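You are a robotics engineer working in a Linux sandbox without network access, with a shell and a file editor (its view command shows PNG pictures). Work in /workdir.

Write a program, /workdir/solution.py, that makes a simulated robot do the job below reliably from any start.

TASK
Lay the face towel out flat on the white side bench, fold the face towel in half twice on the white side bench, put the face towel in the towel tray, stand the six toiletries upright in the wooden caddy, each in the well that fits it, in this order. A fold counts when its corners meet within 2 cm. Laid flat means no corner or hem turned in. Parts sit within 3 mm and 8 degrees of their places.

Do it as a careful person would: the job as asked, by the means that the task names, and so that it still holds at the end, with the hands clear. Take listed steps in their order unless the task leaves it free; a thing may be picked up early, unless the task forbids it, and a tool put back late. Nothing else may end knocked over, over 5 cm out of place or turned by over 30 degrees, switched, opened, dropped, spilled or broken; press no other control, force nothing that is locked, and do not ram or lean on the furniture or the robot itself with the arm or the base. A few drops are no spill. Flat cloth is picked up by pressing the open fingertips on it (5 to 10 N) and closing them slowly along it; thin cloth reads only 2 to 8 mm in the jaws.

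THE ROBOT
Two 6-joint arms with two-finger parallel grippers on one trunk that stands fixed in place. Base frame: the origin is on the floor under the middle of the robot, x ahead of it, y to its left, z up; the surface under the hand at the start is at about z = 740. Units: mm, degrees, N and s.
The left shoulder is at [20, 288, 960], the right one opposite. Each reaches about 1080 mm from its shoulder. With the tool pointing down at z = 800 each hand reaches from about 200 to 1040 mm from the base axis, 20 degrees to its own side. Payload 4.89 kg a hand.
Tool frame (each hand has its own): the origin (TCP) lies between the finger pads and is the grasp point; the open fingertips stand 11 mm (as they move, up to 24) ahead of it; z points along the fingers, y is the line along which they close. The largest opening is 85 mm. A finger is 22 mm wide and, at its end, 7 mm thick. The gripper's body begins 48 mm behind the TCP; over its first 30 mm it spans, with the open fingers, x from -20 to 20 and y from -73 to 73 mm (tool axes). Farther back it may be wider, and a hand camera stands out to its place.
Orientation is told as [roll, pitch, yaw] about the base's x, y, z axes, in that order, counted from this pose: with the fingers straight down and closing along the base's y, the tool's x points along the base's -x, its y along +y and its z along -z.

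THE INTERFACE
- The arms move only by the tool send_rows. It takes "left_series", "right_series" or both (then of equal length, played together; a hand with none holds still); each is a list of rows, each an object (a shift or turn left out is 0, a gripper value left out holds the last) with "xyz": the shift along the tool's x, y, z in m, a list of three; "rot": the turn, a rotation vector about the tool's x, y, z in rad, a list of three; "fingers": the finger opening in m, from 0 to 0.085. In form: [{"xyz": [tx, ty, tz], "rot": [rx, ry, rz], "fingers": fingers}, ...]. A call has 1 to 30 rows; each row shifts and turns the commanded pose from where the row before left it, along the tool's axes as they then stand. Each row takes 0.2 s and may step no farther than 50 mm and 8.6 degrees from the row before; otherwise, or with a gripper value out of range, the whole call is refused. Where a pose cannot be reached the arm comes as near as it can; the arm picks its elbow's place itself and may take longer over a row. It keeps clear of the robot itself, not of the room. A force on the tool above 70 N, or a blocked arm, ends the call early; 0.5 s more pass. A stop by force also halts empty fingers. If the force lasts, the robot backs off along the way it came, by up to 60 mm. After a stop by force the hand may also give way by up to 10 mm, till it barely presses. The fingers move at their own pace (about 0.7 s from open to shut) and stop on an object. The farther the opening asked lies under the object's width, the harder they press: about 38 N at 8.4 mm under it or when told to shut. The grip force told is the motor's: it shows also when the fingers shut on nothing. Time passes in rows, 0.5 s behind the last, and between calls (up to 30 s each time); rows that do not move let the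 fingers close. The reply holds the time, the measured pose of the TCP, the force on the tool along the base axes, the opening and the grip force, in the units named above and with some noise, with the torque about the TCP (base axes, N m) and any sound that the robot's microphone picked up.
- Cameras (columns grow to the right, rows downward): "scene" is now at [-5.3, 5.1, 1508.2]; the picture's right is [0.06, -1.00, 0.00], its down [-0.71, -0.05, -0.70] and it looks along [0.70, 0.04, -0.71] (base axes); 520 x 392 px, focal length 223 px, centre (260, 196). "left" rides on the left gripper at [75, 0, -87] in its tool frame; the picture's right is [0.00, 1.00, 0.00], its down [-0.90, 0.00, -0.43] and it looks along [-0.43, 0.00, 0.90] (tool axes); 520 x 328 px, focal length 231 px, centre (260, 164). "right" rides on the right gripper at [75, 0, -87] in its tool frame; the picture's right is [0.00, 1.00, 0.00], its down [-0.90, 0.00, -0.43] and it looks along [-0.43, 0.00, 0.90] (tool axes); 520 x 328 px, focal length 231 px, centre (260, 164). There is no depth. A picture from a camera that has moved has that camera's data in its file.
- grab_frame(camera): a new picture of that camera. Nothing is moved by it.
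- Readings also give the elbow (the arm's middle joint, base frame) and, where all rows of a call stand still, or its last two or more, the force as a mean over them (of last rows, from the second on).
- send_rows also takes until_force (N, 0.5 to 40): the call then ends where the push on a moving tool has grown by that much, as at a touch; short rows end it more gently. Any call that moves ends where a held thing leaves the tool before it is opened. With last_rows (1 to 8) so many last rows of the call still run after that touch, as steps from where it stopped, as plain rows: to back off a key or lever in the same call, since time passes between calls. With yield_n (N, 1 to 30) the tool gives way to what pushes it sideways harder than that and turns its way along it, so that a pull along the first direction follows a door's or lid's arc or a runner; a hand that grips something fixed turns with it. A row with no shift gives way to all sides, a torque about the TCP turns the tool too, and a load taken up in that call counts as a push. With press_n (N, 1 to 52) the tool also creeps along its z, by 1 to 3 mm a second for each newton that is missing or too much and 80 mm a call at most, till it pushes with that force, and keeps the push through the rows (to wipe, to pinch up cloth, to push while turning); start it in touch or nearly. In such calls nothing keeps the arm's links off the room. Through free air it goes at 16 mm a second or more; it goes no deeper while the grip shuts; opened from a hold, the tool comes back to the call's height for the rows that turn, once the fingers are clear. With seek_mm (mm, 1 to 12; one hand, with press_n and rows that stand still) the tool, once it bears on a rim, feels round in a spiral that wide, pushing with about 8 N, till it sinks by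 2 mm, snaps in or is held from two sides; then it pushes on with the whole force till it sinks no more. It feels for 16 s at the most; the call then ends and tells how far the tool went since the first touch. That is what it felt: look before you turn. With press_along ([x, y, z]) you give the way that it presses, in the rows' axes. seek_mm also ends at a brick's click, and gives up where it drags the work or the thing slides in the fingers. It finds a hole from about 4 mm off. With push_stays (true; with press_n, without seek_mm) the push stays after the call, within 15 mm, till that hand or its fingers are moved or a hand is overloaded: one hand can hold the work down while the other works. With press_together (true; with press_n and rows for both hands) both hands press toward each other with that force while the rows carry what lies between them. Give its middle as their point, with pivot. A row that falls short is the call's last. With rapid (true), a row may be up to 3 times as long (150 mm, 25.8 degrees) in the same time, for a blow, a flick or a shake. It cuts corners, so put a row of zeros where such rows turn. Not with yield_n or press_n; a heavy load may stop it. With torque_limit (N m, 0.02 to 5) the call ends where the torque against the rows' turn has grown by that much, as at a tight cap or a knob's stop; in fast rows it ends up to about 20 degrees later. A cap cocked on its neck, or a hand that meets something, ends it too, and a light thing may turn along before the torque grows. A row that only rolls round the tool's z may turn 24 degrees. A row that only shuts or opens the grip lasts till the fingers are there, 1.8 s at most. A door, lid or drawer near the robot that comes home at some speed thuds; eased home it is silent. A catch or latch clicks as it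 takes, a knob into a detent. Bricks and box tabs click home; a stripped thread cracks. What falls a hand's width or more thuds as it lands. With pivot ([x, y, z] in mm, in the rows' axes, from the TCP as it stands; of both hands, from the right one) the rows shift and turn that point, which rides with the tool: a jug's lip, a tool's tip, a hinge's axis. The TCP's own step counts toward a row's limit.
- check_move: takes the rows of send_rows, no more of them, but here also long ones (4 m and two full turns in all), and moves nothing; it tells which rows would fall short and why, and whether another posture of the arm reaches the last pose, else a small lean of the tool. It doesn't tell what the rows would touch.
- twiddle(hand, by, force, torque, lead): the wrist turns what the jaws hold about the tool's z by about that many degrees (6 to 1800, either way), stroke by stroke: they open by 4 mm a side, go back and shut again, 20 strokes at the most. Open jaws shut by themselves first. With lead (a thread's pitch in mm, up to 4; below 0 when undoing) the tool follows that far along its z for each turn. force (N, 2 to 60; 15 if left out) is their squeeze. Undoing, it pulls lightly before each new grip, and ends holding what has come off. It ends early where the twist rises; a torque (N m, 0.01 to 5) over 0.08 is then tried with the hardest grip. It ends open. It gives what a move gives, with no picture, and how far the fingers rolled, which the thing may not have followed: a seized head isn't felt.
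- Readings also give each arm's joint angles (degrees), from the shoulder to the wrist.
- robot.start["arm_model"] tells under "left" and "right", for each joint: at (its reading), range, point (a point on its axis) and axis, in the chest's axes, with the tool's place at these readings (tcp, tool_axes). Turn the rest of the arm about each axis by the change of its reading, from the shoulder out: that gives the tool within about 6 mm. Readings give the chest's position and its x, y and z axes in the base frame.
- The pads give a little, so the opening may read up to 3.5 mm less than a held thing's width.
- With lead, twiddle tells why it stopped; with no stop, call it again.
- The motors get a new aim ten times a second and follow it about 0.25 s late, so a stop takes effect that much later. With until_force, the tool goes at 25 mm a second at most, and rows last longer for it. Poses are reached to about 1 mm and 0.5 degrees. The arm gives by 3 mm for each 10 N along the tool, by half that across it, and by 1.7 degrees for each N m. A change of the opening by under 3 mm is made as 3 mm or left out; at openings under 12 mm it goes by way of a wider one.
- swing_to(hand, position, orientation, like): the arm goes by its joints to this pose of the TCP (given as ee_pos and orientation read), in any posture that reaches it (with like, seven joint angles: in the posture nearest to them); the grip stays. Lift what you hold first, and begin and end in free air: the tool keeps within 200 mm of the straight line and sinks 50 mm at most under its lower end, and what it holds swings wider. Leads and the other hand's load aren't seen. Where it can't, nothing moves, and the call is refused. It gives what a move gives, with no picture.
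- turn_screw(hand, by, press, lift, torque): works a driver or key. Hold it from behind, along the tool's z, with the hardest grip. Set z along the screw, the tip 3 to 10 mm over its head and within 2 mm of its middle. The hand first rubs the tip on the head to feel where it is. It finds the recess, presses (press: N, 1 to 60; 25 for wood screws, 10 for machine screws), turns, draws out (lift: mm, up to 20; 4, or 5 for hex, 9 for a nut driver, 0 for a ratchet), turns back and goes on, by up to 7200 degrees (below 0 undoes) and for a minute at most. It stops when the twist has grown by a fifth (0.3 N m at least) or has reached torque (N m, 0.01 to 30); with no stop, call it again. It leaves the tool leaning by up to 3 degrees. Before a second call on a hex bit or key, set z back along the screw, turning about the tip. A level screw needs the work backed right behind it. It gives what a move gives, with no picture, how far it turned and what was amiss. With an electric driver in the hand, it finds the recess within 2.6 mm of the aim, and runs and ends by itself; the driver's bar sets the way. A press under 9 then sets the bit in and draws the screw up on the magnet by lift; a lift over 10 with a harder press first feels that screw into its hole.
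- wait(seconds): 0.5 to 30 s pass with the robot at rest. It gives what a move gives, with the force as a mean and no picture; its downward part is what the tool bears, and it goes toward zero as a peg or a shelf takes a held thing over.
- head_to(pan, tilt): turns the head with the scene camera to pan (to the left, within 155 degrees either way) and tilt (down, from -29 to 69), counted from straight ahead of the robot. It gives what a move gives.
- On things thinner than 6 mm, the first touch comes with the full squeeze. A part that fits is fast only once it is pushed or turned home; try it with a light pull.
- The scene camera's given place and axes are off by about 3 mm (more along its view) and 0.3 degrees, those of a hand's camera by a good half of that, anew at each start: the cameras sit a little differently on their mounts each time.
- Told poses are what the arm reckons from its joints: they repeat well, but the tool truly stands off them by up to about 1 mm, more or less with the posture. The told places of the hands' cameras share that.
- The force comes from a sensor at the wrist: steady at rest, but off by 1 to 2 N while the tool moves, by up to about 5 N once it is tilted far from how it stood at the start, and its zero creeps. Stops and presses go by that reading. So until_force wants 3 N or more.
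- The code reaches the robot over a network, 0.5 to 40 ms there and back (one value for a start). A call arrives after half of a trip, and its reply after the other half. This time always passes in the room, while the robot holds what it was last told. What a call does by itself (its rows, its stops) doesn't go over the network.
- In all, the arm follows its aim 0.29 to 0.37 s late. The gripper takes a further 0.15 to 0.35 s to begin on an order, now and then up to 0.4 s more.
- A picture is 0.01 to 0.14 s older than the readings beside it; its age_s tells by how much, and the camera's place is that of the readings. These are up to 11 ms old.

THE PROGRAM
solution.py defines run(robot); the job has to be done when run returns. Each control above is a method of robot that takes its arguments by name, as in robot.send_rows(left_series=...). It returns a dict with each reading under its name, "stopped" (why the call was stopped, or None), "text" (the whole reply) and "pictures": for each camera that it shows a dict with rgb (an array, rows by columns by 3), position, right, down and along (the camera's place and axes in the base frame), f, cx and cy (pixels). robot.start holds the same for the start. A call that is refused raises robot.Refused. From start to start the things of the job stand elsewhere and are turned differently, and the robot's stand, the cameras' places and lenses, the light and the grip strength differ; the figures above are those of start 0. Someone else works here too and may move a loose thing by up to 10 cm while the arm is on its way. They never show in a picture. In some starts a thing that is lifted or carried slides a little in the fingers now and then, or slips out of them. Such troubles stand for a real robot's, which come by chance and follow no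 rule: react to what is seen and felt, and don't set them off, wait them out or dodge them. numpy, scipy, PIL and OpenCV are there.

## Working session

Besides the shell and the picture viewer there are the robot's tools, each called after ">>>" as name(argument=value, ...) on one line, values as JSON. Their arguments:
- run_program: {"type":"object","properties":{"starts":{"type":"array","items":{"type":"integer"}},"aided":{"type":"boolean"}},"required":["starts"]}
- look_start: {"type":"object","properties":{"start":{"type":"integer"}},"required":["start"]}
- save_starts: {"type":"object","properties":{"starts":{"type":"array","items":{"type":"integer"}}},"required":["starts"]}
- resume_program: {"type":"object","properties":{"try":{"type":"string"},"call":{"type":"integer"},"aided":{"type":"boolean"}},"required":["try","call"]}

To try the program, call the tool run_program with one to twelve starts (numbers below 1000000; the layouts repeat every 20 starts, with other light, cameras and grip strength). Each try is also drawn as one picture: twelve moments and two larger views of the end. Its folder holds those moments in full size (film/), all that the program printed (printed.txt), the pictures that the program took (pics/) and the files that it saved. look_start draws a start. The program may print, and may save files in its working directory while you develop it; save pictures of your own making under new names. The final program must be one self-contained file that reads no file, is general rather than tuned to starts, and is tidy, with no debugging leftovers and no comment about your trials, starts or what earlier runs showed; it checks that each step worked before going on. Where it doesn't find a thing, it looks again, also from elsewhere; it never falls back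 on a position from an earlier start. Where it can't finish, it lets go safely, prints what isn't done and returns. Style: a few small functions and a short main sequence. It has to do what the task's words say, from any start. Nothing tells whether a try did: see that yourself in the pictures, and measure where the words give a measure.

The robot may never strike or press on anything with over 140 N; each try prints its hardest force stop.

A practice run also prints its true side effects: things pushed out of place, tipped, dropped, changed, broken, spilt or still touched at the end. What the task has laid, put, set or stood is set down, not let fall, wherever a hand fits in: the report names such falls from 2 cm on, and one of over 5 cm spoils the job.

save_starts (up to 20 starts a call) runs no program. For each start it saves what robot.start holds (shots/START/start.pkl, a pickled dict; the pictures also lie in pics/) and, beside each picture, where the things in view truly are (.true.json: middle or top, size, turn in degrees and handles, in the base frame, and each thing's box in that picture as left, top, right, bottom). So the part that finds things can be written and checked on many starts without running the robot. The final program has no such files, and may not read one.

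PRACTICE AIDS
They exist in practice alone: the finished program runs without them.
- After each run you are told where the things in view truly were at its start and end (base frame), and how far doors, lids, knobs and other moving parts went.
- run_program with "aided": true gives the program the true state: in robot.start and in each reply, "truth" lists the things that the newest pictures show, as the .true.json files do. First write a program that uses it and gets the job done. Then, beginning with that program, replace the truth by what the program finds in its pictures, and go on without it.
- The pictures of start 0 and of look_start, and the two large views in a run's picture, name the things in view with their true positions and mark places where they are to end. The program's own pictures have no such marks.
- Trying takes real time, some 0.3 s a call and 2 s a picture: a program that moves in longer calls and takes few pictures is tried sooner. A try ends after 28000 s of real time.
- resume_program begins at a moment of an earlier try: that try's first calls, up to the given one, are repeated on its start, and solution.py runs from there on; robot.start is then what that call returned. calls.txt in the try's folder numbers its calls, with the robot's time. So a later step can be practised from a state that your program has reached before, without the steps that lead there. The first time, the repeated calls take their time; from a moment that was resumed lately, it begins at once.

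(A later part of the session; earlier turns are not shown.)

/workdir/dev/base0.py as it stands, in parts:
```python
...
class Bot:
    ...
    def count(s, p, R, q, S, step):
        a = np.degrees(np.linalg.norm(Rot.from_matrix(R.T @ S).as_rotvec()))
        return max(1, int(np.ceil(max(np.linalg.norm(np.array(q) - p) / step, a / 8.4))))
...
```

>>> run_program(starts=[42,48,50,61,76,97], aided=true)

```text
start 42: the program ran to its end; ended at 1183 s after 825 calls; force stops 0; side effects: none; picture: runs/040_start42/film.png
truly, at the start (base frame, mm): face towel middle [673.0, 178.0, 763.0], its own corners [[779.0, 213.0, 745.0], [672.0, 140.0, 742.0], [728.0, 100.0, 743.0], [589.0, 313.0, 743.0]], 25% lying open; white side bench top [748.0, 140.0, 740.0], turned 90.0 degrees; towel tray top [778.0, 455.0, 744.0], turned -93.0 degrees; wooden caddy middle [822.0, -114.0, 751.0], turned -1.0 degrees; toner bottle middle [638.0, -86.0, 782.0], turned 65.0 degrees; face oil bottle middle [556.0, -306.0, 777.0], turned 68.0 degrees; mask brush middle [609.0, -277.0, 779.0], turned -56.0 degrees; mask jar middle [659.0, -193.0, 758.0], turned -21.0 degrees; wrapped face soap middle [884.0, -232.0, 759.0], turned -162.0 degrees; balm stick middle [538.0, -173.0, 767.0], turned 66.0 degrees; towel tray middle [778.0, 455.0, 751.0], turned -93.0 degrees; pink pyjama shorts middle [621.0, -466.0, 781.0], its own corners (two of the hem, then the upper outer ends) [[577.0, -451.0, 745.0], [585.0, -562.0, 746.0], [698.0, -566.0, 745.0], [720.0, -437.0, 747.0]], the middle of its top edge [649.0, -532.0, 745.0], 17% lying open; washing basket middle [625.0, -486.0, 780.0], turned -90.0 degrees
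truly, at the end (base frame, mm): face towel middle [673.0, 178.0, 763.0], its own corners [[779.0, 213.0, 745.0], [672.0, 140.0, 742.0], [728.0, 100.0, 743.0], [589.0, 313.0, 743.0]], 25% lying open; white side bench top [748.0, 140.0, 740.0], turned 90.0 degrees; towel tray top [778.0, 455.0, 744.0], turned -93.0 degrees; wooden caddy middle [822.0, -114.0, 751.0], turned -1.0 degrees; toner bottle middle [638.0, -86.0, 782.0], turned 65.0 degrees; face oil bottle middle [556.0, -306.0, 777.0], turned 68.0 degrees; mask brush middle [609.0, -277.0, 779.0], turned -56.0 degrees; wrapped face soap middle [553.0, 12.0, 759.0], turned 179.0 degrees; balm stick middle [538.0, -173.0, 767.0], turned 66.0 degrees; towel tray middle [778.0, 455.0, 751.0], turned -93.0 degrees
truly, parts that move: light switch rocker turns from -7 (shut) to 7 (open) degrees: 7 at the start, 7 to 7 on the way, 7 at the end
not in the caddy: face soap, balm stick, face oil, mask brush, toner bottle

start 48: the program ran to its end; ended at 958 s after 590 calls; force stops 0; side effects: none; picture: runs/040_start48/film.png
truly, at the start (base frame, mm): face towel middle [775.0, 135.0, 766.0], its own corners [[825.0, 199.0, 778.0], [783.0, 115.0, 743.0], [836.0, 153.0, 764.0], [658.0, 213.0, 744.0]], 23% lying open; white side bench top [798.0, 90.0, 740.0], turned 90.0 degrees; towel tray top [718.0, 363.0, 744.0], turned -86.0 degrees; wooden caddy middle [902.0, -191.0, 751.0], turned 33.0 degrees; toner bottle middle [655.0, -235.0, 782.0], turned 24.0 degrees; face oil bottle middle [752.0, -140.0, 777.0], turned 67.0 degrees; mask brush middle [595.0, -255.0, 779.0], turned -64.0 degrees; mask jar middle [658.0, -133.0, 758.0], turned -148.0 degrees; wrapped face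 soap middle [729.0, -235.0, 759.0], turned -87.0 degrees; balm stick middle [588.0, -201.0, 767.0], turned 93.0 degrees; pink pyjama shorts middle [671.0, -516.0, 781.0], its own corners (two of the hem, then the upper outer ends) [[627.0, -501.0, 745.0], [635.0, -612.0, 746.0], [748.0, -616.0, 745.0], [770.0, -487.0, 747.0]], the middle of its top edge [699.0, -582.0, 745.0], 17% lying open; washing basket middle [675.0, -536.0, 780.0], turned -90.0 degrees; towel tray middle [718.0, 363.0, 751.0], turned -86.0 degrees
truly, at the end (base frame, mm): face towel middle [775.0, 135.0, 766.0], its own corners [[825.0, 199.0, 778.0], [783.0, 115.0, 743.0], [836.0, 153.0, 764.0], [658.0, 213.0, 744.0]], 23% lying open; white side bench top [798.0, 90.0, 740.0], turned 90.0 degrees; towel tray top [718.0, 363.0, 744.0], turned -86.0 degrees; wooden caddy middle [900.0, -196.0, 751.0], turned 32.0 degrees; toner bottle middle [825.0, -207.0, 791.0], turned 10.0 degrees; face oil bottle middle [752.0, -140.0, 777.0], turned 67.0 degrees; mask brush middle [939.0, -135.0, 788.0], turned -64.0 degrees; mask jar middle [861.0, -251.0, 767.0], turned -149.0 degrees; wrapped face soap middle [692.0, -301.0, 759.0], turned 29.0 degrees; balm stick middle [974.0, -180.0, 776.0], turned 124.0 degrees; pink pyjama shorts middle [671.0, -516.0, 781.0], its own corners (two of the hem, then the upper outer ends) [[627.0, -501.0, 745.0], [635.0, -612.0, 746.0], [748.0, -616.0, 745.0], [770.0, -487.0, 747.0]], the middle of its top edge [699.0, -582.0, 745.0], 17% lying open; washing basket middle [675.0, -536.0, 780.0], turned -90.0 degrees; towel tray middle [718.0, 363.0, 751.0], turned -86.0 degrees
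truly, parts that move: light switch rocker turns from -7 (shut) to 7 (open) degrees: 7 at the start, 7 to 7 on the way, 7 at the end; brown carton left wall turns from 90 (shut) to 0 (open) degrees: 2 at the start, 2 to 2 on the way, 2 at the end; brown carton left top flap turns from 90 (shut) to 0 (open) degrees: 0 at the start, 0 to 0 on the way, 0 at the end
not in the caddy: face soap, face oil

start 50: the program ran to its end; ended at 1076 s after 738 calls; force stops 0; side effects: fc balm on the floor; picture: runs/040_start50/film.png
truly, at the start (base frame, mm): face towel middle [755.0, -46.0, 762.0], its own corners [[835.0, 39.0, 744.0], [767.0, -82.0, 743.0], [831.0, -65.0, 751.0], [647.0, 58.0, 743.0]], 24% lying open; white side bench top [848.0, -60.0, 740.0], turned 90.0 degrees; towel tray top [842.0, 270.0, 744.0], turned -88.0 degrees; wooden caddy middle [968.0, -467.0, 751.0], turned 4.0 degrees; toner bottle middle [734.0, -399.0, 782.0], turned -139.0 degrees; face oil bottle middle [786.0, -501.0, 777.0], turned -141.0 degrees; mask brush middle [792.0, -250.0, 779.0], turned 4.0 degrees; mask jar middle [998.0, -251.0, 758.0], turned -150.0 degrees; wrapped face soap middle [650.0, -478.0, 759.0], turned 25.0 degrees; balm stick middle [721.0, -255.0, 767.0], turned 110.0 degrees; pink pyjama shorts middle [721.0, -666.0, 781.0], its own corners (two of the hem, then the upper outer ends) [[677.0, -651.0, 745.0], [685.0, -762.0, 746.0], [798.0, -766.0, 745.0], [821.0, -637.0, 747.0]], the middle of its top edge [750.0, -732.0, 745.0], 17% lying open
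truly, at the end (base frame, mm): face towel middle [755.0, -46.0, 762.0], its own corners [[835.0, 39.0, 744.0], [767.0, -82.0, 743.0], [831.0, -65.0, 751.0], [647.0, 58.0, 743.0]], 24% lying open; white side bench top [848.0, -60.0, 740.0], turned 90.0 degrees; towel tray top [842.0, 270.0, 744.0], turned -88.0 degrees; wooden caddy middle [965.0, -465.0, 751.0], turned 4.0 degrees; toner bottle middle [652.0, -431.0, 782.0], turned 101.0 degrees; face oil bottle middle [961.0, -434.0, 786.0], turned -86.0 degrees; mask brush middle [749.0, -302.0, 752.0], turned -70.0 degrees; mask jar middle [905.0, -496.0, 767.0], turned -149.0 degrees; wrapped face soap middle [972.0, -492.0, 768.0], turned 5.0 degrees; pink pyjama shorts middle [721.0, -666.0, 781.0], its own corners (two of the hem, then the upper outer ends) [[677.0, -651.0, 745.0], [685.0, -762.0, 746.0], [798.0, -766.0, 745.0], [821.0, -637.0, 747.0]], the middle of its top edge [750.0, -732.0, 745.0], 17% lying open; washing basket middle [725.0, -686.0, 780.0], turned -90.0 degrees; brown carton left top flap middle [670.0, -735.0, 578.0], turned to 0.0 degrees (shut 90.0, open 0.0); brown carton left wall middle [585.0, -735.0, 578.0], turned to 2.0 degrees (shut 90.0, open 0.0); brown carton left bottom flap middle [500.0, -735.0, 578.0], turned to 0.0 degrees (shut 90.0, open 0.0)
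truly, parts that move: light switch rocker turns from -7 (shut) to 7 (open) degrees: 7 at the start, 7 to 7 on the way, 7 at the end; brown carton left top flap turns from 90 (shut) to 0 (open) degrees: 0 at the start, 0 to 0 on the way, 0 at the end; brown carton left wall turns from 90 (shut) to 0 (open) degrees: 2 at the start, 2 to 2 on the way, 2 at the end; brown carton left bottom flap turns from 90 (shut) to 0 (open) degrees: 0 at the start, 0 to 0 on the way, 0 at the end; brown carton front bottom flap turns from 90 (shut) to 0 (open) degrees: 0 at the start, 0 to 0 on the way, 0 at the end; brown carton front top flap turns from 90 (shut) to 0 (open) degrees: 0 at the start, 0 to 0 on the way, 0 at the end
not in the caddy: balm stick, mask brush, toner bottle

start 61: the program ran to its end; ended at 766 s after 557 calls; force stops 0; side effects: none; picture: runs/040_start61/film.png
truly, at the start (base frame, mm): face towel middle [647.0, -55.0, 763.0], its own corners [[729.0, 26.0, 744.0], [657.0, -91.0, 743.0], [708.0, -101.0, 743.0], [542.0, 57.0, 744.0]], 24% lying open; towel tray top [763.0, 239.0, 744.0], turned -86.0 degrees; wooden caddy middle [826.0, -278.0, 751.0], turned -109.0 degrees; toner bottle middle [567.0, -400.0, 782.0], turned -86.0 degrees; face oil bottle middle [489.0, -520.0, 777.0], turned 83.0 degrees; mask brush middle [531.0, -474.0, 779.0], turned 2.0 degrees; mask jar middle [691.0, -459.0, 758.0], turned -110.0 degrees; wrapped face soap middle [611.0, -318.0, 759.0], turned -40.0 degrees; balm stick middle [578.0, -456.0, 767.0], turned 165.0 degrees; pink pyjama shorts middle [571.0, -666.0, 781.0], its own corners (two of the hem, then the upper outer ends) [[527.0, -651.0, 745.0], [535.0, -762.0, 746.0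], [648.0, -766.0, 745.0], [671.0, -637.0, 747.0]], the middle of its top edge [600.0, -732.0, 745.0], 17% lying open; washing basket middle [575.0, -686.0, 780.0], turned -90.0 degrees; towel tray middle [763.0, 239.0, 751.0], turned -86.0 degrees
truly, at the end (base frame, mm): face towel middle [647.0, -55.0, 763.0], its own corners [[729.0, 26.0, 744.0], [657.0, -91.0, 743.0], [708.0, -101.0, 743.0], [542.0, 57.0, 744.0]], 24% lying open; white side bench top [698.0, -60.0, 740.0], turned 90.0 degrees; towel tray top [763.0, 239.0, 744.0], turned -86.0 degrees; wooden caddy middle [827.0, -277.0, 751.0], turned -109.0 degrees; toner bottle middle [878.0, -223.0, 791.0], turned -71.0 degrees; face oil bottle middle [488.0, -310.0, 759.0], turned 169.0 degrees; mask jar middle [821.0, -210.0, 767.0], turned -110.0 degrees; wrapped face soap middle [504.0, -250.0, 751.0], turned 71.0 degrees; pink pyjama shorts middle [571.0, -666.0, 781.0], its own corners (two of the hem, then the upper outer ends) [[527.0, -651.0, 745.0], [535.0, -762.0, 746.0], [648.0, -766.0, 745.0], [671.0, -637.0, 747.0]], the middle of its top edge [600.0, -732.0, 745.0], 17% lying open
truly, parts that move: door lever turns from 0 (shut) to 40 (open) degrees: -0 at the start, -0 to -0 on the way, -0 at the end; brown carton left wall turns from 90 (shut) to 0 (open) degrees: 2 at the start, 2 to 2 on the way, 2 at the end; brown carton left bottom flap turns from 90 (shut) to 0 (open) degrees: 0 at the start, 0 to 0 on the way, 0 at the end; brown carton front bottom flap turns from 90 (shut) to 0 (open) degrees: 0 at the start, 0 to 0 on the way, 0 at the end; brown carton left top flap turns from 90 (shut) to 0 (open) degrees: 0 at the start, 0 to 0 on the way, 0 at the end; brown carton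 front top flap turns from 90 (shut) to 0 (open) degrees: 0 at the start, 0 to 0 on the way, 0 at the end
not in the caddy: face soap, face oil

start 76: the program ran to its end; ended at 1082 s after 683 calls; force stops 0; side effects: none; picture: runs/040_start76/film.png
truly, at the start (base frame, mm): face towel middle [667.0, -45.0, 763.0], its own corners [[750.0, -23.0, 752.0], [672.0, -71.0, 743.0], [733.0, -68.0, 759.0], [577.0, 77.0, 743.0]], 23% lying open; white side bench top [747.0, -60.0, 740.0], turned 90.0 degrees; towel tray top [713.0, 237.0, 744.0], turned -73.0 degrees; wooden caddy middle [878.0, -317.0, 751.0], turned 40.0 degrees; toner bottle middle [643.0, -311.0, 782.0], turned 112.0 degrees; face oil bottle middle [728.0, -431.0, 777.0], turned -136.0 degrees; mask brush middle [558.0, -457.0, 779.0], turned 3.0 degrees; mask jar middle [558.0, -293.0, 758.0], turned 164.0 degrees; wrapped face soap middle [579.0, -398.0, 759.0], turned 168.0 degrees; balm stick middle [714.0, -318.0, 767.0], turned 106.0 degrees; towel tray middle [713.0, 237.0, 751.0], turned -73.0 degrees; pink pyjama shorts middle [621.0, -666.0, 781.0], its own corners (two of the hem, then the upper outer ends) [[577.0, -651.0, 745.0], [585.0, -762.0, 746.0], [698.0, -766.0, 745.0], [720.0, -637.0, 747.0]], the middle of its top edge [649.0, -732.0, 745.0], 17% lying open; washing basket middle [625.0, -686.0, 780.0], turned -90.0 degrees
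truly, at the end (base frame, mm): face towel middle [667.0, -45.0, 763.0], its own corners [[750.0, -23.0, 752.0], [672.0, -71.0, 743.0], [733.0, -68.0, 759.0], [577.0, 77.0, 743.0]], 23% lying open; white side bench top [747.0, -60.0, 740.0], turned 90.0 degrees; towel tray top [713.0, 237.0, 744.0], turned -73.0 degrees; wooden caddy middle [879.0, -318.0, 751.0], turned 40.0 degrees; toner bottle middle [643.0, -311.0, 782.0], turned 112.0 degrees; face oil bottle middle [728.0, -431.0, 777.0], turned -136.0 degrees; mask brush middle [910.0, -252.0, 788.0], turned 3.0 degrees; mask jar middle [849.0, -378.0, 767.0], turned 164.0 degrees; wrapped face soap middle [553.0, -457.0, 759.0], turned -140.0 degrees; balm stick middle [951.0, -292.0, 776.0], turned 106.0 degrees; pink pyjama shorts middle [621.0, -666.0, 781.0], its own corners (two of the hem, then the upper outer ends) [[577.0, -651.0, 745.0], [585.0, -762.0, 746.0], [698.0, -766.0, 745.0], [720.0, -637.0, 747.0]], the middle of its top edge [649.0, -732.0, 745.0], 17% lying open; washing basket middle [625.0, -686.0, 780.0], turned -90.0 degrees; brown carton left top flap middle [570.0, -735.0, 578.0], turned to 0.0 degrees (shut 90.0, open 0.0); brown carton left wall middle [485.0, -735.0, 578.0], turned to 2.0 degrees (shut 90.0, open 0.0); towel tray middle [713.0, 237.0, 751.0], turned -73.0 degrees
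truly, parts that move: brown carton left top flap turns from 90 (shut) to 0 (open) degrees: 0 at the start, 0 to 0 on the way, 0 at the end; brown carton left wall turns from 90 (shut) to 0 (open) degrees: 2 at the start, 2 to 2 on the way, 2 at the end; brown carton left bottom flap turns from 90 (shut) to 0 (open) degrees: 0 at the start, 0 to 0 on the way, 0 at the end; brown carton front top flap turns from 90 (shut) to 0 (open) degrees: 0 at the start, 0 to 0 on the way, 0 at the end
not in the caddy: face soap, face oil, toner bottle

start 97: the program ran to its end; ended at 993 s after 616 calls; force stops 0; side effects: none; picture: runs/040_start97/film.png
truly, at the start (base frame, mm): face towel middle [743.0, 132.0, 764.0], its own corners [[825.0, 162.0, 745.0], [747.0, 110.0, 743.0], [808.0, 108.0, 769.0], [649.0, 248.0, 744.0]], 22% lying open; white side bench top [797.0, 90.0, 740.0], turned 90.0 degrees; towel tray top [814.0, 394.0, 744.0], turned -64.0 degrees; wooden caddy middle [903.0, -137.0, 751.0], turned -150.0 degrees; toner bottle middle [677.0, -150.0, 782.0], turned -148.0 degrees; face oil bottle middle [659.0, -361.0, 777.0], turned 102.0 degrees; mask brush middle [598.0, -128.0, 779.0], turned 133.0 degrees; mask jar middle [724.0, -230.0, 758.0], turned -33.0 degrees; wrapped face soap middle [610.0, -227.0, 759.0], turned -50.0 degrees; balm stick middle [856.0, -289.0, 767.0], turned 136.0 degrees; pink pyjama shorts middle [671.0, -516.0, 781.0], its own corners (two of the hem, then the upper outer ends) [[627.0, -501.0, 745.0], [635.0, -612.0, 746.0], [748.0, -616.0, 745.0], [770.0, -487.0, 747.0]], the middle of its top edge [699.0, -582.0, 745.0], 17% lying open; washing basket middle [675.0, -536.0, 780.0],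 turned -90.0 degrees
truly, at the end (base frame, mm): face towel middle [743.0, 132.0, 764.0], its own corners [[825.0, 162.0, 745.0], [747.0, 110.0, 743.0], [808.0, 108.0, 769.0], [649.0, 248.0, 744.0]], 22% lying open; white side bench top [797.0, 90.0, 740.0], turned 90.0 degrees; towel tray top [814.0, 394.0, 744.0], turned -64.0 degrees; wooden caddy middle [903.0, -137.0, 751.0], turned -150.0 degrees; toner bottle middle [677.0, -150.0, 782.0], turned -148.0 degrees; face oil bottle middle [659.0, -361.0, 777.0], turned 102.0 degrees; mask brush middle [598.0, -128.0, 779.0], turned 133.0 degrees; mask jar middle [944.0, -83.0, 767.0], turned -19.0 degrees; wrapped face soap middle [603.0, 9.0, 759.0], turned 30.0 degrees; balm stick middle [856.0, -289.0, 767.0], turned 136.0 degrees; towel tray middle [814.0, 394.0, 751.0], turned -64.0 degrees
truly, parts that move: light switch rocker turns from -7 (shut) to 7 (open) degrees: 7 at the start, 7 to 7 on the way, 7 at the end; brown carton left wall turns from 90 (shut) to 0 (open) degrees: 2 at the start, 2 to 2 on the way, 2 at the end; brown carton left bottom flap turns from 90 (shut) to 0 (open) degrees: 0 at the start, 0 to 0 on the way, 0 at the end
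not in the caddy: face soap, balm stick, face oil, mask brush, toner bottle
```

```bash
cd /workdir/runs; for r in 040_start42 040_start50 040_start61; do echo == $r; grep -E "plan|held|hover|lowered|aside|after|left the" $r/log.txt | cut -c1-130 | sed -E 's/^([0-9]+)\/[0-9]+ /\1 /' | head -24; done
```

```text
== 040_start42
26 plan mask jar 9.0 48 [659,-192,780,0.00,0.00,0.00]
38 held mask jar [-0.34,-0.32,40.4] 0.93 [0.28,-0.18]
44 hover mask jar 0.00 [0.00,-0.13,-0.02] 0.98 0.93 -0.03 0.98
48 lowered [0,0] [-0.54,0.00,-0.40] [0.20,0.10,0.70]
48 hover mask jar 0.00 [0.00,-0.18,0.00] 0.66 0.93 0.01 0.65
52 after mask jar 0.43 [-0.56,-0.12,0.00,0.00,0.00,0.00] [[759,-140,767],-21]
52 plan face soap 8.8 22 [883,-231,783,0.00,0.00,18.1]
62 held face soap [-0.23,-0.51,43.6] 0.96 [0.10,-0.15]
68 hover face soap 0.00 [0.00,-0.18,-3.3] 0.96 0.96 -3.3 0.94
73 move stopped in row 20 (right hand): the held thing left the tool; the commanded pose is now the measured one r[553,11.5,84
77 aside [-0.24,-0.83,18.1] 0.00
81 after face soap False False [[554,11,759],179]
93 plan face soap 9.0 22 [554,13.6,783,0.00,0.00,-1.2]
104 held face soap [-0.19,-0.26,43.6] 0.98 [-0.01,-0.21]
113 hover face soap 0.00 [0.00,-0.16,0.50] 0.96 0.98 0.44 0.94
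117 lowered [0,0] [-0.45,-0.91,0.17] [-0.10,0.30,1.0]
117 hover face soap 0.00 [0.00,-0.12,0.13] 0.49 0.98 0.13 0.49
127 aside [0.20,-0.72,0.33] 22.0
131 after face soap False False [[554,11,759],179]
143 plan face soap 9.0 22 [554,14.3,783,0.00,0.00,-0.96]
155 held face soap [-0.57,-0.56,43.5] 0.96 [0.59,-0.19]
163 hover face soap 0.00 [0.00,-0.04,0.24] 0.96 0.96 0.24 0.96
167 lowered [0,0] [-0.09,-0.64,13.0] [-0.30,0.20,1.6]
169 lowered [1,0] [-0.19,0.37,13.1] [0.00,-0.20,1.4]
== 040_start50
19 plan mask jar 7.0 48 [991,-251,783,0.00,-16.0,0.00]
32 held mask jar [7.7,-0.03,41.6] 0.88 [0.40,-0.26]
39 hover mask jar 0.00 [0.00,0.06,0.15] 0.96 0.88 0.15 0.97
44 lowered [0,0] [-0.20,-0.36,0.18] [0.00,0.30,2.2]
44 hover mask jar 0.00 [0.00,0.09,0.24] 0.64 0.88 0.23 0.64
47 after mask jar 0.54 [-0.33,-0.02,0.00,0.00,0.00,0.00] [[908,-498,767],-150]
47 plan face soap 7.7 22 [647,-479,785,0.00,-8.0,26.3]
58 held face soap [4.3,-0.01,44.0] 0.93 [0.15,-0.07]
66 hover face soap 0.00 [0.00,0.14,0.52] 1.0 0.93 0.53 0.93
71 lowered [0,0] [-0.16,-0.05,0.28] [-0.50,0.10,2.7]
71 hover face soap 0.00 [0.00,0.12,-0.37] 0.58 0.93 -0.33 0.47
79 aside [-0.14,0.03,-0.45] 22.1
83 after face soap False False [[877,-307,759],4]
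91 plan face soap 7.9 22 [874,-306,785,0.00,-8.0,6.4]
102 held face soap [3.6,0.20,43.3] 1.0 [0.59,-0.04]
109 hover face soap 0.00 [0.00,-0.11,0.47] 1.0 1.0 0.45 0.96
114 lowered [0,0] [-0.35,-0.87,0.31] [0.10,0.40,0.40]
114 hover face soap 0.00 [0.00,-0.07,-0.18] 0.69 1.0 -0.20 0.65
118 after face soap 0.76 [-0.65,-0.64,0.00,0.00,0.00,-0.26] [[975,-494,768],4]
118 plan balm stick 6.0 29 [713,-255,785,0.00,-24.0,0.00]
129 held balm stick [12.4,-0.05,43.0] 0.89 [0.84,-0.01]
138 hover balm stick -0.40 [0.00,0.08,-0.11] 0.51 0.89 -0.12 0.59
143 lowered [0,0] [-0.15,-0.46,-0.24] [0.10,0.10,2.1]
143 hover balm stick -0.40 [0.00,-0.10,-0.47] 0.37 0.89 -0.48 0.34
== 040_start61
23 plan mask jar 9.0 48 [690,-459,780,0.00,0.00,0.00]
35 held mask jar [-0.04,-0.83,40.7] 0.90 [-0.04,-0.26]
43 hover mask jar 0.00 [0.00,0.19,-0.05] 0.91 0.90 -0.05 0.92
47 lowered [0,0] [-0.20,-0.64,0.20] [0.30,0.30,0.40]
47 hover mask jar 0.00 [0.00,0.26,-0.02] 0.69 0.90 0.01 0.67
51 after mask jar 0.54 [-0.25,0.23,0.00,0.00,0.00,0.00] [[821,-210,767],-110]
51 plan face soap 8.3 22 [610,-318,783,0.00,0.00,-40.5]
61 held face soap [0.53,-0.92,43.4] 0.98 [-0.14,0.25]
69 hover face soap 0.00 [-0.15,0.00,-5.4] 0.55 0.98 -6.8 0.51
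73 move stopped in row 15 (right hand): the held thing left the tool; the commanded pose is now the measured one r[504,-255,84
78 aside [0.09,0.67,2.9] 0.00
82 after face soap False False [[504,-250,751],71]
96 plan balm stick 5.9 29 [582,-458,785,0.00,16.0,-30.0]
107 held balm stick [-8.0,-0.64,44.2] 0.86 [-0.41,-0.56]
114 hover balm stick 0.00 [0.00,-0.01,-0.63] 0.88 0.86 -0.70 0.87
119 lowered [0,0] [-0.26,-0.29,0.09] [0.00,0.20,3.3]
119 hover balm stick 0.00 [0.00,-0.04,-0.28] 0.72 0.86 -0.27 0.73
122 after balm stick 0.68 [-0.06,-0.19,0.00,0.00,0.00,0.00] [[778,-338,776],-165]
135 plan face soap 8.3 22 [503,-257,783,0.00,0.00,54.2]
151 plan face soap 8.3 22 [510,-253,783,0.00,0.00,72.2]
167 plan face soap 8.3 22 [502,-257,783,0.00,0.00,53.3]
190 plan face oil 7.4 28 [489,-522,783,0.00,0.00,-97.3]
202 held face oil [0.02,-0.26,43.0] 0.77 [-0.05,-0.08]
211 hover face oil 0.00 [0.00,0.16,0.37] 0.70 0.77 0.17 0.67
```

```bash
cd /workdir/runs; cat > ../dev/q7.py <<'EOF'
import sys,glob
for r in sorted(glob.glob('/workdir/runs/'+sys.argv[1])):
    out=[]; first=False
    for l in open(r+'/log.txt'):
        w=l.split(); t=w[0].split('/')[0]
        if w[1]=='held': out.append('\n   %s %s'%(t,w[3][:4] if w[2] in('mask','face') else w[2][:4])); first=True
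        if w[1]=='hover' and first: out.append('z%s/%s dw%s'%(w[-2],w[-1],w[4])); first=False
        if w[1]=='lowered': out.append('L%.0f'%eval(w[3])[2])
        if 'left the tool' in l: out.append('LEFT@%s row%s'%(t,w[5]))
        if w[1]=='aside': out.append('aside%.0f'%eval(w[2])[2])
        if w[1]=='after' and w[4]!='False': out.append('OK'+w[4])
    s=' '.join(out).split('\n'); print(r[-11:],len(s)-1,'picks')
    for x in s[1:]:
        w=x.split()
        if 'LEFT' in x or abs(float(w[2][1:].split('/')[0]))>1.5 or float(w[2].split('/')[1])<0.55 or x.count(' L')>1: print(x)
EOF
python3 ../dev/q7.py '040*'
```

```text
040_start42 24 picks
   62 soap z-3.3/0.94 dw0.00 LEFT@73 row20 aside18 
   155 soap z0.24/0.96 dw0.00 L13 L13 L13 L13 L13 L13 L13 L13 L13 L13 L13 L13 L13 L13 L13 aside0 
   250 soap z0.20/1.0 dw0.00 L13 L13 L13 L13 L13 L13 L13 L13 L13 L13 L13 L13 L13 L13 L13 aside0 
   340 soap LEFT@342 row5 z4.0/0.12 dw-22.0 aside87 
   365 soap z0.21/0.98 dw0.00 L13 L13 L13 L-0 aside-0 
   466 soap z-3.2/1.0 dw0.00 aside4 
   547 soap z0.67/0.94 dw0.00 L0 LEFT@565 row21 aside18 
   688 soap LEFT@689 row5 z2.8/0.00 dw-22.0 aside90 
   717 soap z-1.9/0.96 dw0.00 L16 L16 L16 L16 L16 L16 L16 L16 L16 L16 L16 L16 L16 L16 L16 aside6 
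   1070 soap z-1.9/0.96 dw0.00 L2 aside3 
040_start48 22 picks
   405 brus z0.20/0.72 dw0.00 L12 L13 L12 L0 aside-1 
   501 brus z-0.26/0.85 dw0.00 L12 L-0 aside-1 
   674 brus z-0.15/0.80 dw0.00 L11 L-0 aside-1 
   857 soap z0.24/0.98 dw0.00 L13 L13 L13 L-0 aside0 
   909 soap z0.33/0.98 dw0.00 L13 L0 aside0
040_start50 24 picks
   314 balm z0.28/0.52 dw0.00 aside-0 
   355 balm z0.18/0.68 dw0.00 L11 L-0 LEFT@377 row24 aside-3 
   412 oil z0.61/0.84 dw0.00 L13 L-0 OK0.27 
   507 brus z-0.31/0.71 dw0.00 L11 L-0 aside1 
   561 brus LEFT@562 row5 z-2.1/0.23 dw-22.1 aside75 
   784 tone LEFT@787 row11 z-2.1/0.19 dw-35.9 aside71 
   814 tone z-2.0/1.0 dw0.00 L2 aside2 
040_start61 13 picks
   61 soap z-6.8/0.51 dw0.00 LEFT@73 row15 aside3 
   331 brus z0.81/0.35 dw-0.30 aside5 
   477 brus z-0.03/0.84 dw0.00 L11 L13 L-0 aside0 
   533 brus z-0.07/0.88 dw0.00 L12 L13 L5 L17 L17 aside6 
   630 brus z-0.22/0.88 dw0.00 L12 L13 L0 aside-0 
040_start76 24 picks
   156 soap z0.34/0.98 dw0.00 L13 L13 L13 L-0 aside0 
   295 soap z0.29/1.0 dw0.00 L13 L13 L-0 aside0 
   345 soap z0.37/1.0 dw0.00 L13 L13 L13 L0 aside-1 
   524 soap z0.43/0.98 dw0.00 L13 L13 L13 L-0 aside0 
   620 soap z0.09/0.90 dw0.00 L13 L13 L13 L13 L13 L0 aside-0 
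   812 soap z0.41/0.96 dw0.00 L13 L13 L13 L0 aside0 
   863 soap z0.56/0.92 dw0.00 L13 L13 L13 L0 aside0 
   915 soap z0.19/0.90 dw0.00 L13 L13 L13 L0 aside0 
040_start97 24 picks
   102 soap z0.51/0.94 dw0.00 L13 L0 aside0 
   318 soap z-5.0/0.94 dw0.00 aside8 
   356 soap z-2.4/0.92 dw0.00 L3 aside2 
   523 soap z-3.8/0.91 dw0.00 aside4 
   561 soap z-3.6/0.72 dw0.00 aside4 
   972 soap z-3.9/0.85 dw0.00 aside4
```

```bash
cd /workdir/runs; for r in 040_start42 040_start50 040_start61; do echo == $r; grep -E "held |left the|after|travel" $r/log.txt | grep -B2 -A2 "left the" | grep -v "^--" | sed -E 's/^([0-9]+)\/[0-9]+ /\1 /; s/\(right hand\).*measured one//' | grep -v travel | cut -c1-130; done; cat 040_start50/printed.txt | head; grep -n "left the" 040_start42/calls.txt | head -3 | cut -c1-300
```

```text
== 040_start42
73 move stopped in row 20  r[553,11.5,848,0.00,-0.40,-1.0] r[-0.64,-0.73,-1.5]
81 after face soap False False [[554,11,759],179]
340 held face soap [0.00,-0.87,43.9] 0.98 [0.29,-1.2]
342 move stopped in row 5  r[824,-137,854,0.00,0.10,-0.88] r[-98.3,-128,16.0]
347 after face soap False False [[727,-265,759],179]
565 move stopped in row 21  r[553,11.5,848,0.00,0.00,-0.70] r[-0.44,0.58,-0.83]
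573 after face soap False False [[554,13,759],179]
688 held face soap [-0.19,-0.62,42.5] 0.96 [0.40,-0.01]
689 move stopped in row 5  r[825,-137,854,0.00,0.10,-0.80] r[-271,148,19.2]
694 after face soap False False [[556,11,759],178]
== 040_start50
377 move stopped in row 24  r[645,-281,850,0.00,-24.4,-0.10] r[-0.05,-0.15,3.1]
386 after balm stick False False [[-98,-634,15],122]
561 held mask brush [8.5,0.05,44.7] 0.89 [0.61,0.94]
562 move stopped in row 5  r[1024,-429,856,0.00,-16.2,0.00] r[-170,125,3.8]
567 after mask brush False False [[749,-302,752],-70]
784 held toner bottle [5.3,0.18,51.1] 0.99 [0.19,0.19]
787 move stopped in row 11  r[892,-438,863,0.00,-8.1,-45.0] r[-59.2,1.4,-0.47]
792 after toner bottle False False [[759,-436,782],12]
== 040_start61
73 move stopped in row 15  r[504,-255,848,0.00,0.00,71.2] r[-0.01,0.47,1.5]
82 after face soap False False [[504,-250,751],71]
not in the caddy: balm stick, mask brush, toner bottle
```

View /workdir/runs/040_start50/film.png

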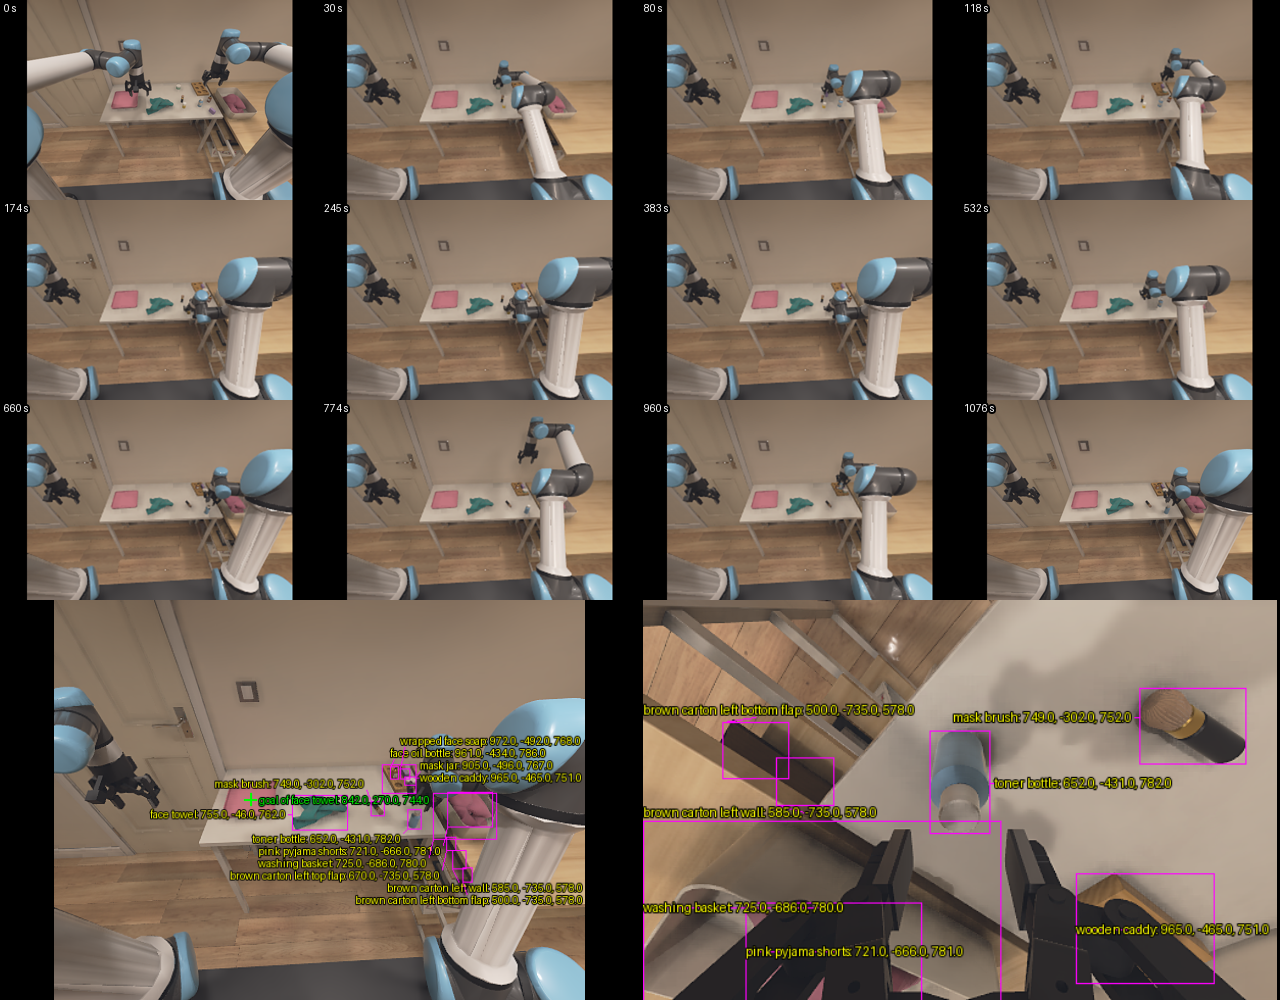

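```bash
cd /workdir/runs; awk -F/ '$1>=100 && $1<=200' 040_start42/log.txt | grep -E "look|caddy|hover|lowered|move" | cut -c1-150 | sed -E 's/^([0-9]+)\/[0-9]+ /\1 /; s/\(right hand\).*got//' | awk '/hover/{c++} c>=0' | sed -n '1,14p;26,52p'
```

```text
102 move None r[553,9.9,783,0.00,0.00,-1.3] r[-0.22,0.06,0.17]
104 look 29 right
110 move None r[826,-141,854,0.00,0.10,-0.76] r[-0.30,-0.17,-0.35]
112 move None r[826,-141,819,0.00,0.10,-0.76] r[-0.20,-0.17,0.25]
113 look 30 right
113 find caddy [0,None]
113 hover face soap 0.00 [0.00,-0.16,0.50] 0.96 0.98 0.44 0.94
114 move None r[826,-140,809,0.10,0.20,-0.76] r[-0.45,0.09,-0.03]
115 move None r[826,-140,809,0.10,0.20,-0.76] r[0.55,0.39,-0.33]
117 move stopped in row 8 (right hand): the force on the tool changed by as much as was asked; the commanded pose now lies on the row's line, as f
117 lowered [0,0] [-0.45,-0.91,0.17] [-0.10,0.30,1.0]
117 look 31 right
117 hover face soap 0.00 [0.00,-0.12,0.13] 0.49 0.98 0.13 0.49
122 move None r[553,11.5,848,0.00,0.20,-0.90] r[-0.40,-1.6,-0.87]
137 find caddy [0.57,[821,-115,740,0.00,0.00,-0.81]]
140 move None l[603,236,1080,0.00,10.0,0.00] r[603,-294,1080,0.00,10.0,0.00] l[-0.63,0.02,0.10] r[1.2,1.1,-0.20]
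140 look 37 left
140 look 38 right
140 find caddy [0.04,[819,-109,740,0.00,0.00,-0.75]]
143 move None l[500,470,1050,0.00,0.00,0.00] l[1.8,1.1,-0.80]
147 move None r[554,14.3,858,0.00,0.00,-0.96] r[-0.88,-2.0,-1.2]
148 look 39 right
148 find caddy [0,None]
152 move None r[553,9.9,783,0.00,0.00,-1.3] r[0.11,0.26,0.17]
155 look 40 right
160 move None r[824,-137,854,0.00,0.10,-0.75] r[-0.34,-0.26,0.85]
162 move None r[824,-137,819,0.00,0.10,-0.75] r[-0.84,-0.16,0.05]
163 look 41 right
163 find caddy [0,None]
163 hover face soap 0.00 [0.00,-0.04,0.24] 0.96 0.96 0.24 0.96
164 move None r[824,-136,810,-0.10,0.30,-0.75] r[0.61,0.26,0.04]
165 move None r[824,-136,810,-0.10,0.30,-0.75] r[-0.39,-0.04,0.04]
167 move stopped in row 4 (right hand): the force on the tool changed by as much as was asked; the commanded pose now lies on the row's line, as f
167 lowered [0,0] [-0.09,-0.64,13.0] [-0.30,0.20,1.6]
167 move None r[825,-136,810,-0.10,0.30,-0.75] r[-0.19,0.27,-0.26]
169 move stopped in row 4 (right hand): the force on the tool changed by as much as was asked; the commanded pose now lies on the row's line, as f
169 lowered [1,0] [-0.19,0.37,13.1] [0.00,-0.20,1.4]
170 move None r[822,-136,810,-0.10,0.30,-0.75] r[0.51,-0.26,-0.26]
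170 move None r[822,-136,810,-0.10,0.30,-0.75] r[0.61,-0.26,-0.36]
172 move stopped in row 5 (right hand): the force on the tool changed by as much as was asked; the commanded pose now lies on the row's line, as f
172 lowered [-1,0] [-0.19,0.04,13.0] [0.20,0.00,0.90]
```

```bash
cd /workdir; ls; wc -l src/*.py dev/*; cat dev/build.sh
```

```text
__pycache__
dev
pics
runs
shots
solution.py
src
src_016
src_019
src_035
start0
v
    85 src/s0_head.py
   139 src/s1_robot.py
   190 src/s2_vision.py
   217 src/s3_things.py
   408 src/s4_towel.py
   116 src/s5_fold.py
   216 src/s6_toiletries.py
    65 dev/base0.py
     6 dev/build.sh
    46 dev/c1.py
     5 dev/c2.py
    44 dev/c3.py
    33 dev/c4.py
    34 dev/c5.py
    27 dev/c6.py
    10 dev/c7.py
    37 dev/dbg.py
    24 dev/e1.py
    28 dev/e2.py
    32 dev/e3.py
    24 dev/e4.py
    22 dev/e5.py
    17 dev/e6.py
    33 dev/e7.py
    34 dev/e8.py
    27 dev/e9.py
    13 dev/ed.py
    11 dev/geo.py
    56 dev/h.py
    14 dev/layouts.py
     3 dev/lg.sh
    36 dev/lib.py
     8 dev/m_flat.py
    13 dev/m_fold.py
    14 dev/m_toil.py
    30 dev/m_x.py
    14 dev/mont.py
    17 dev/n1.py
    10 dev/p1.py
    29 dev/q1.py
     9 dev/q2.py
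    42 dev/q3.py
    12 dev/q4.py
    11 dev/q5.py
    16 dev/q6.py
    15 dev/q7.py
     3 dev/show.sh
    13 dev/t1.py
    10 dev/t10.py
    17 dev/t11.py
    24 dev/t2.py
     4 dev/t3.py
    19 dev/t4.py
     5 dev/t5.py
    23 dev/t6.py
    32 dev/t7.py
    10 dev/t8.py
     6 dev/t9.py
    16 dev/z1.py
    15 dev/z2.py
    20 dev/z3.py
    20 dev/z4.py
  2529 total
#!/bin/bash
# build.sh [main.py]   : development build with tracing;  build.sh final : stripped build
cd /workdir
if [ "$1" = final ]; then cat src/s[0-9]*.py | grep -v '#dbg$' > solution.py
else cat src/s[0-9]*.py dev/dbg.py ${1:+dev/$1} > solution.py; fi
python3 -m py_compile solution.py && wc -l solution.py
```

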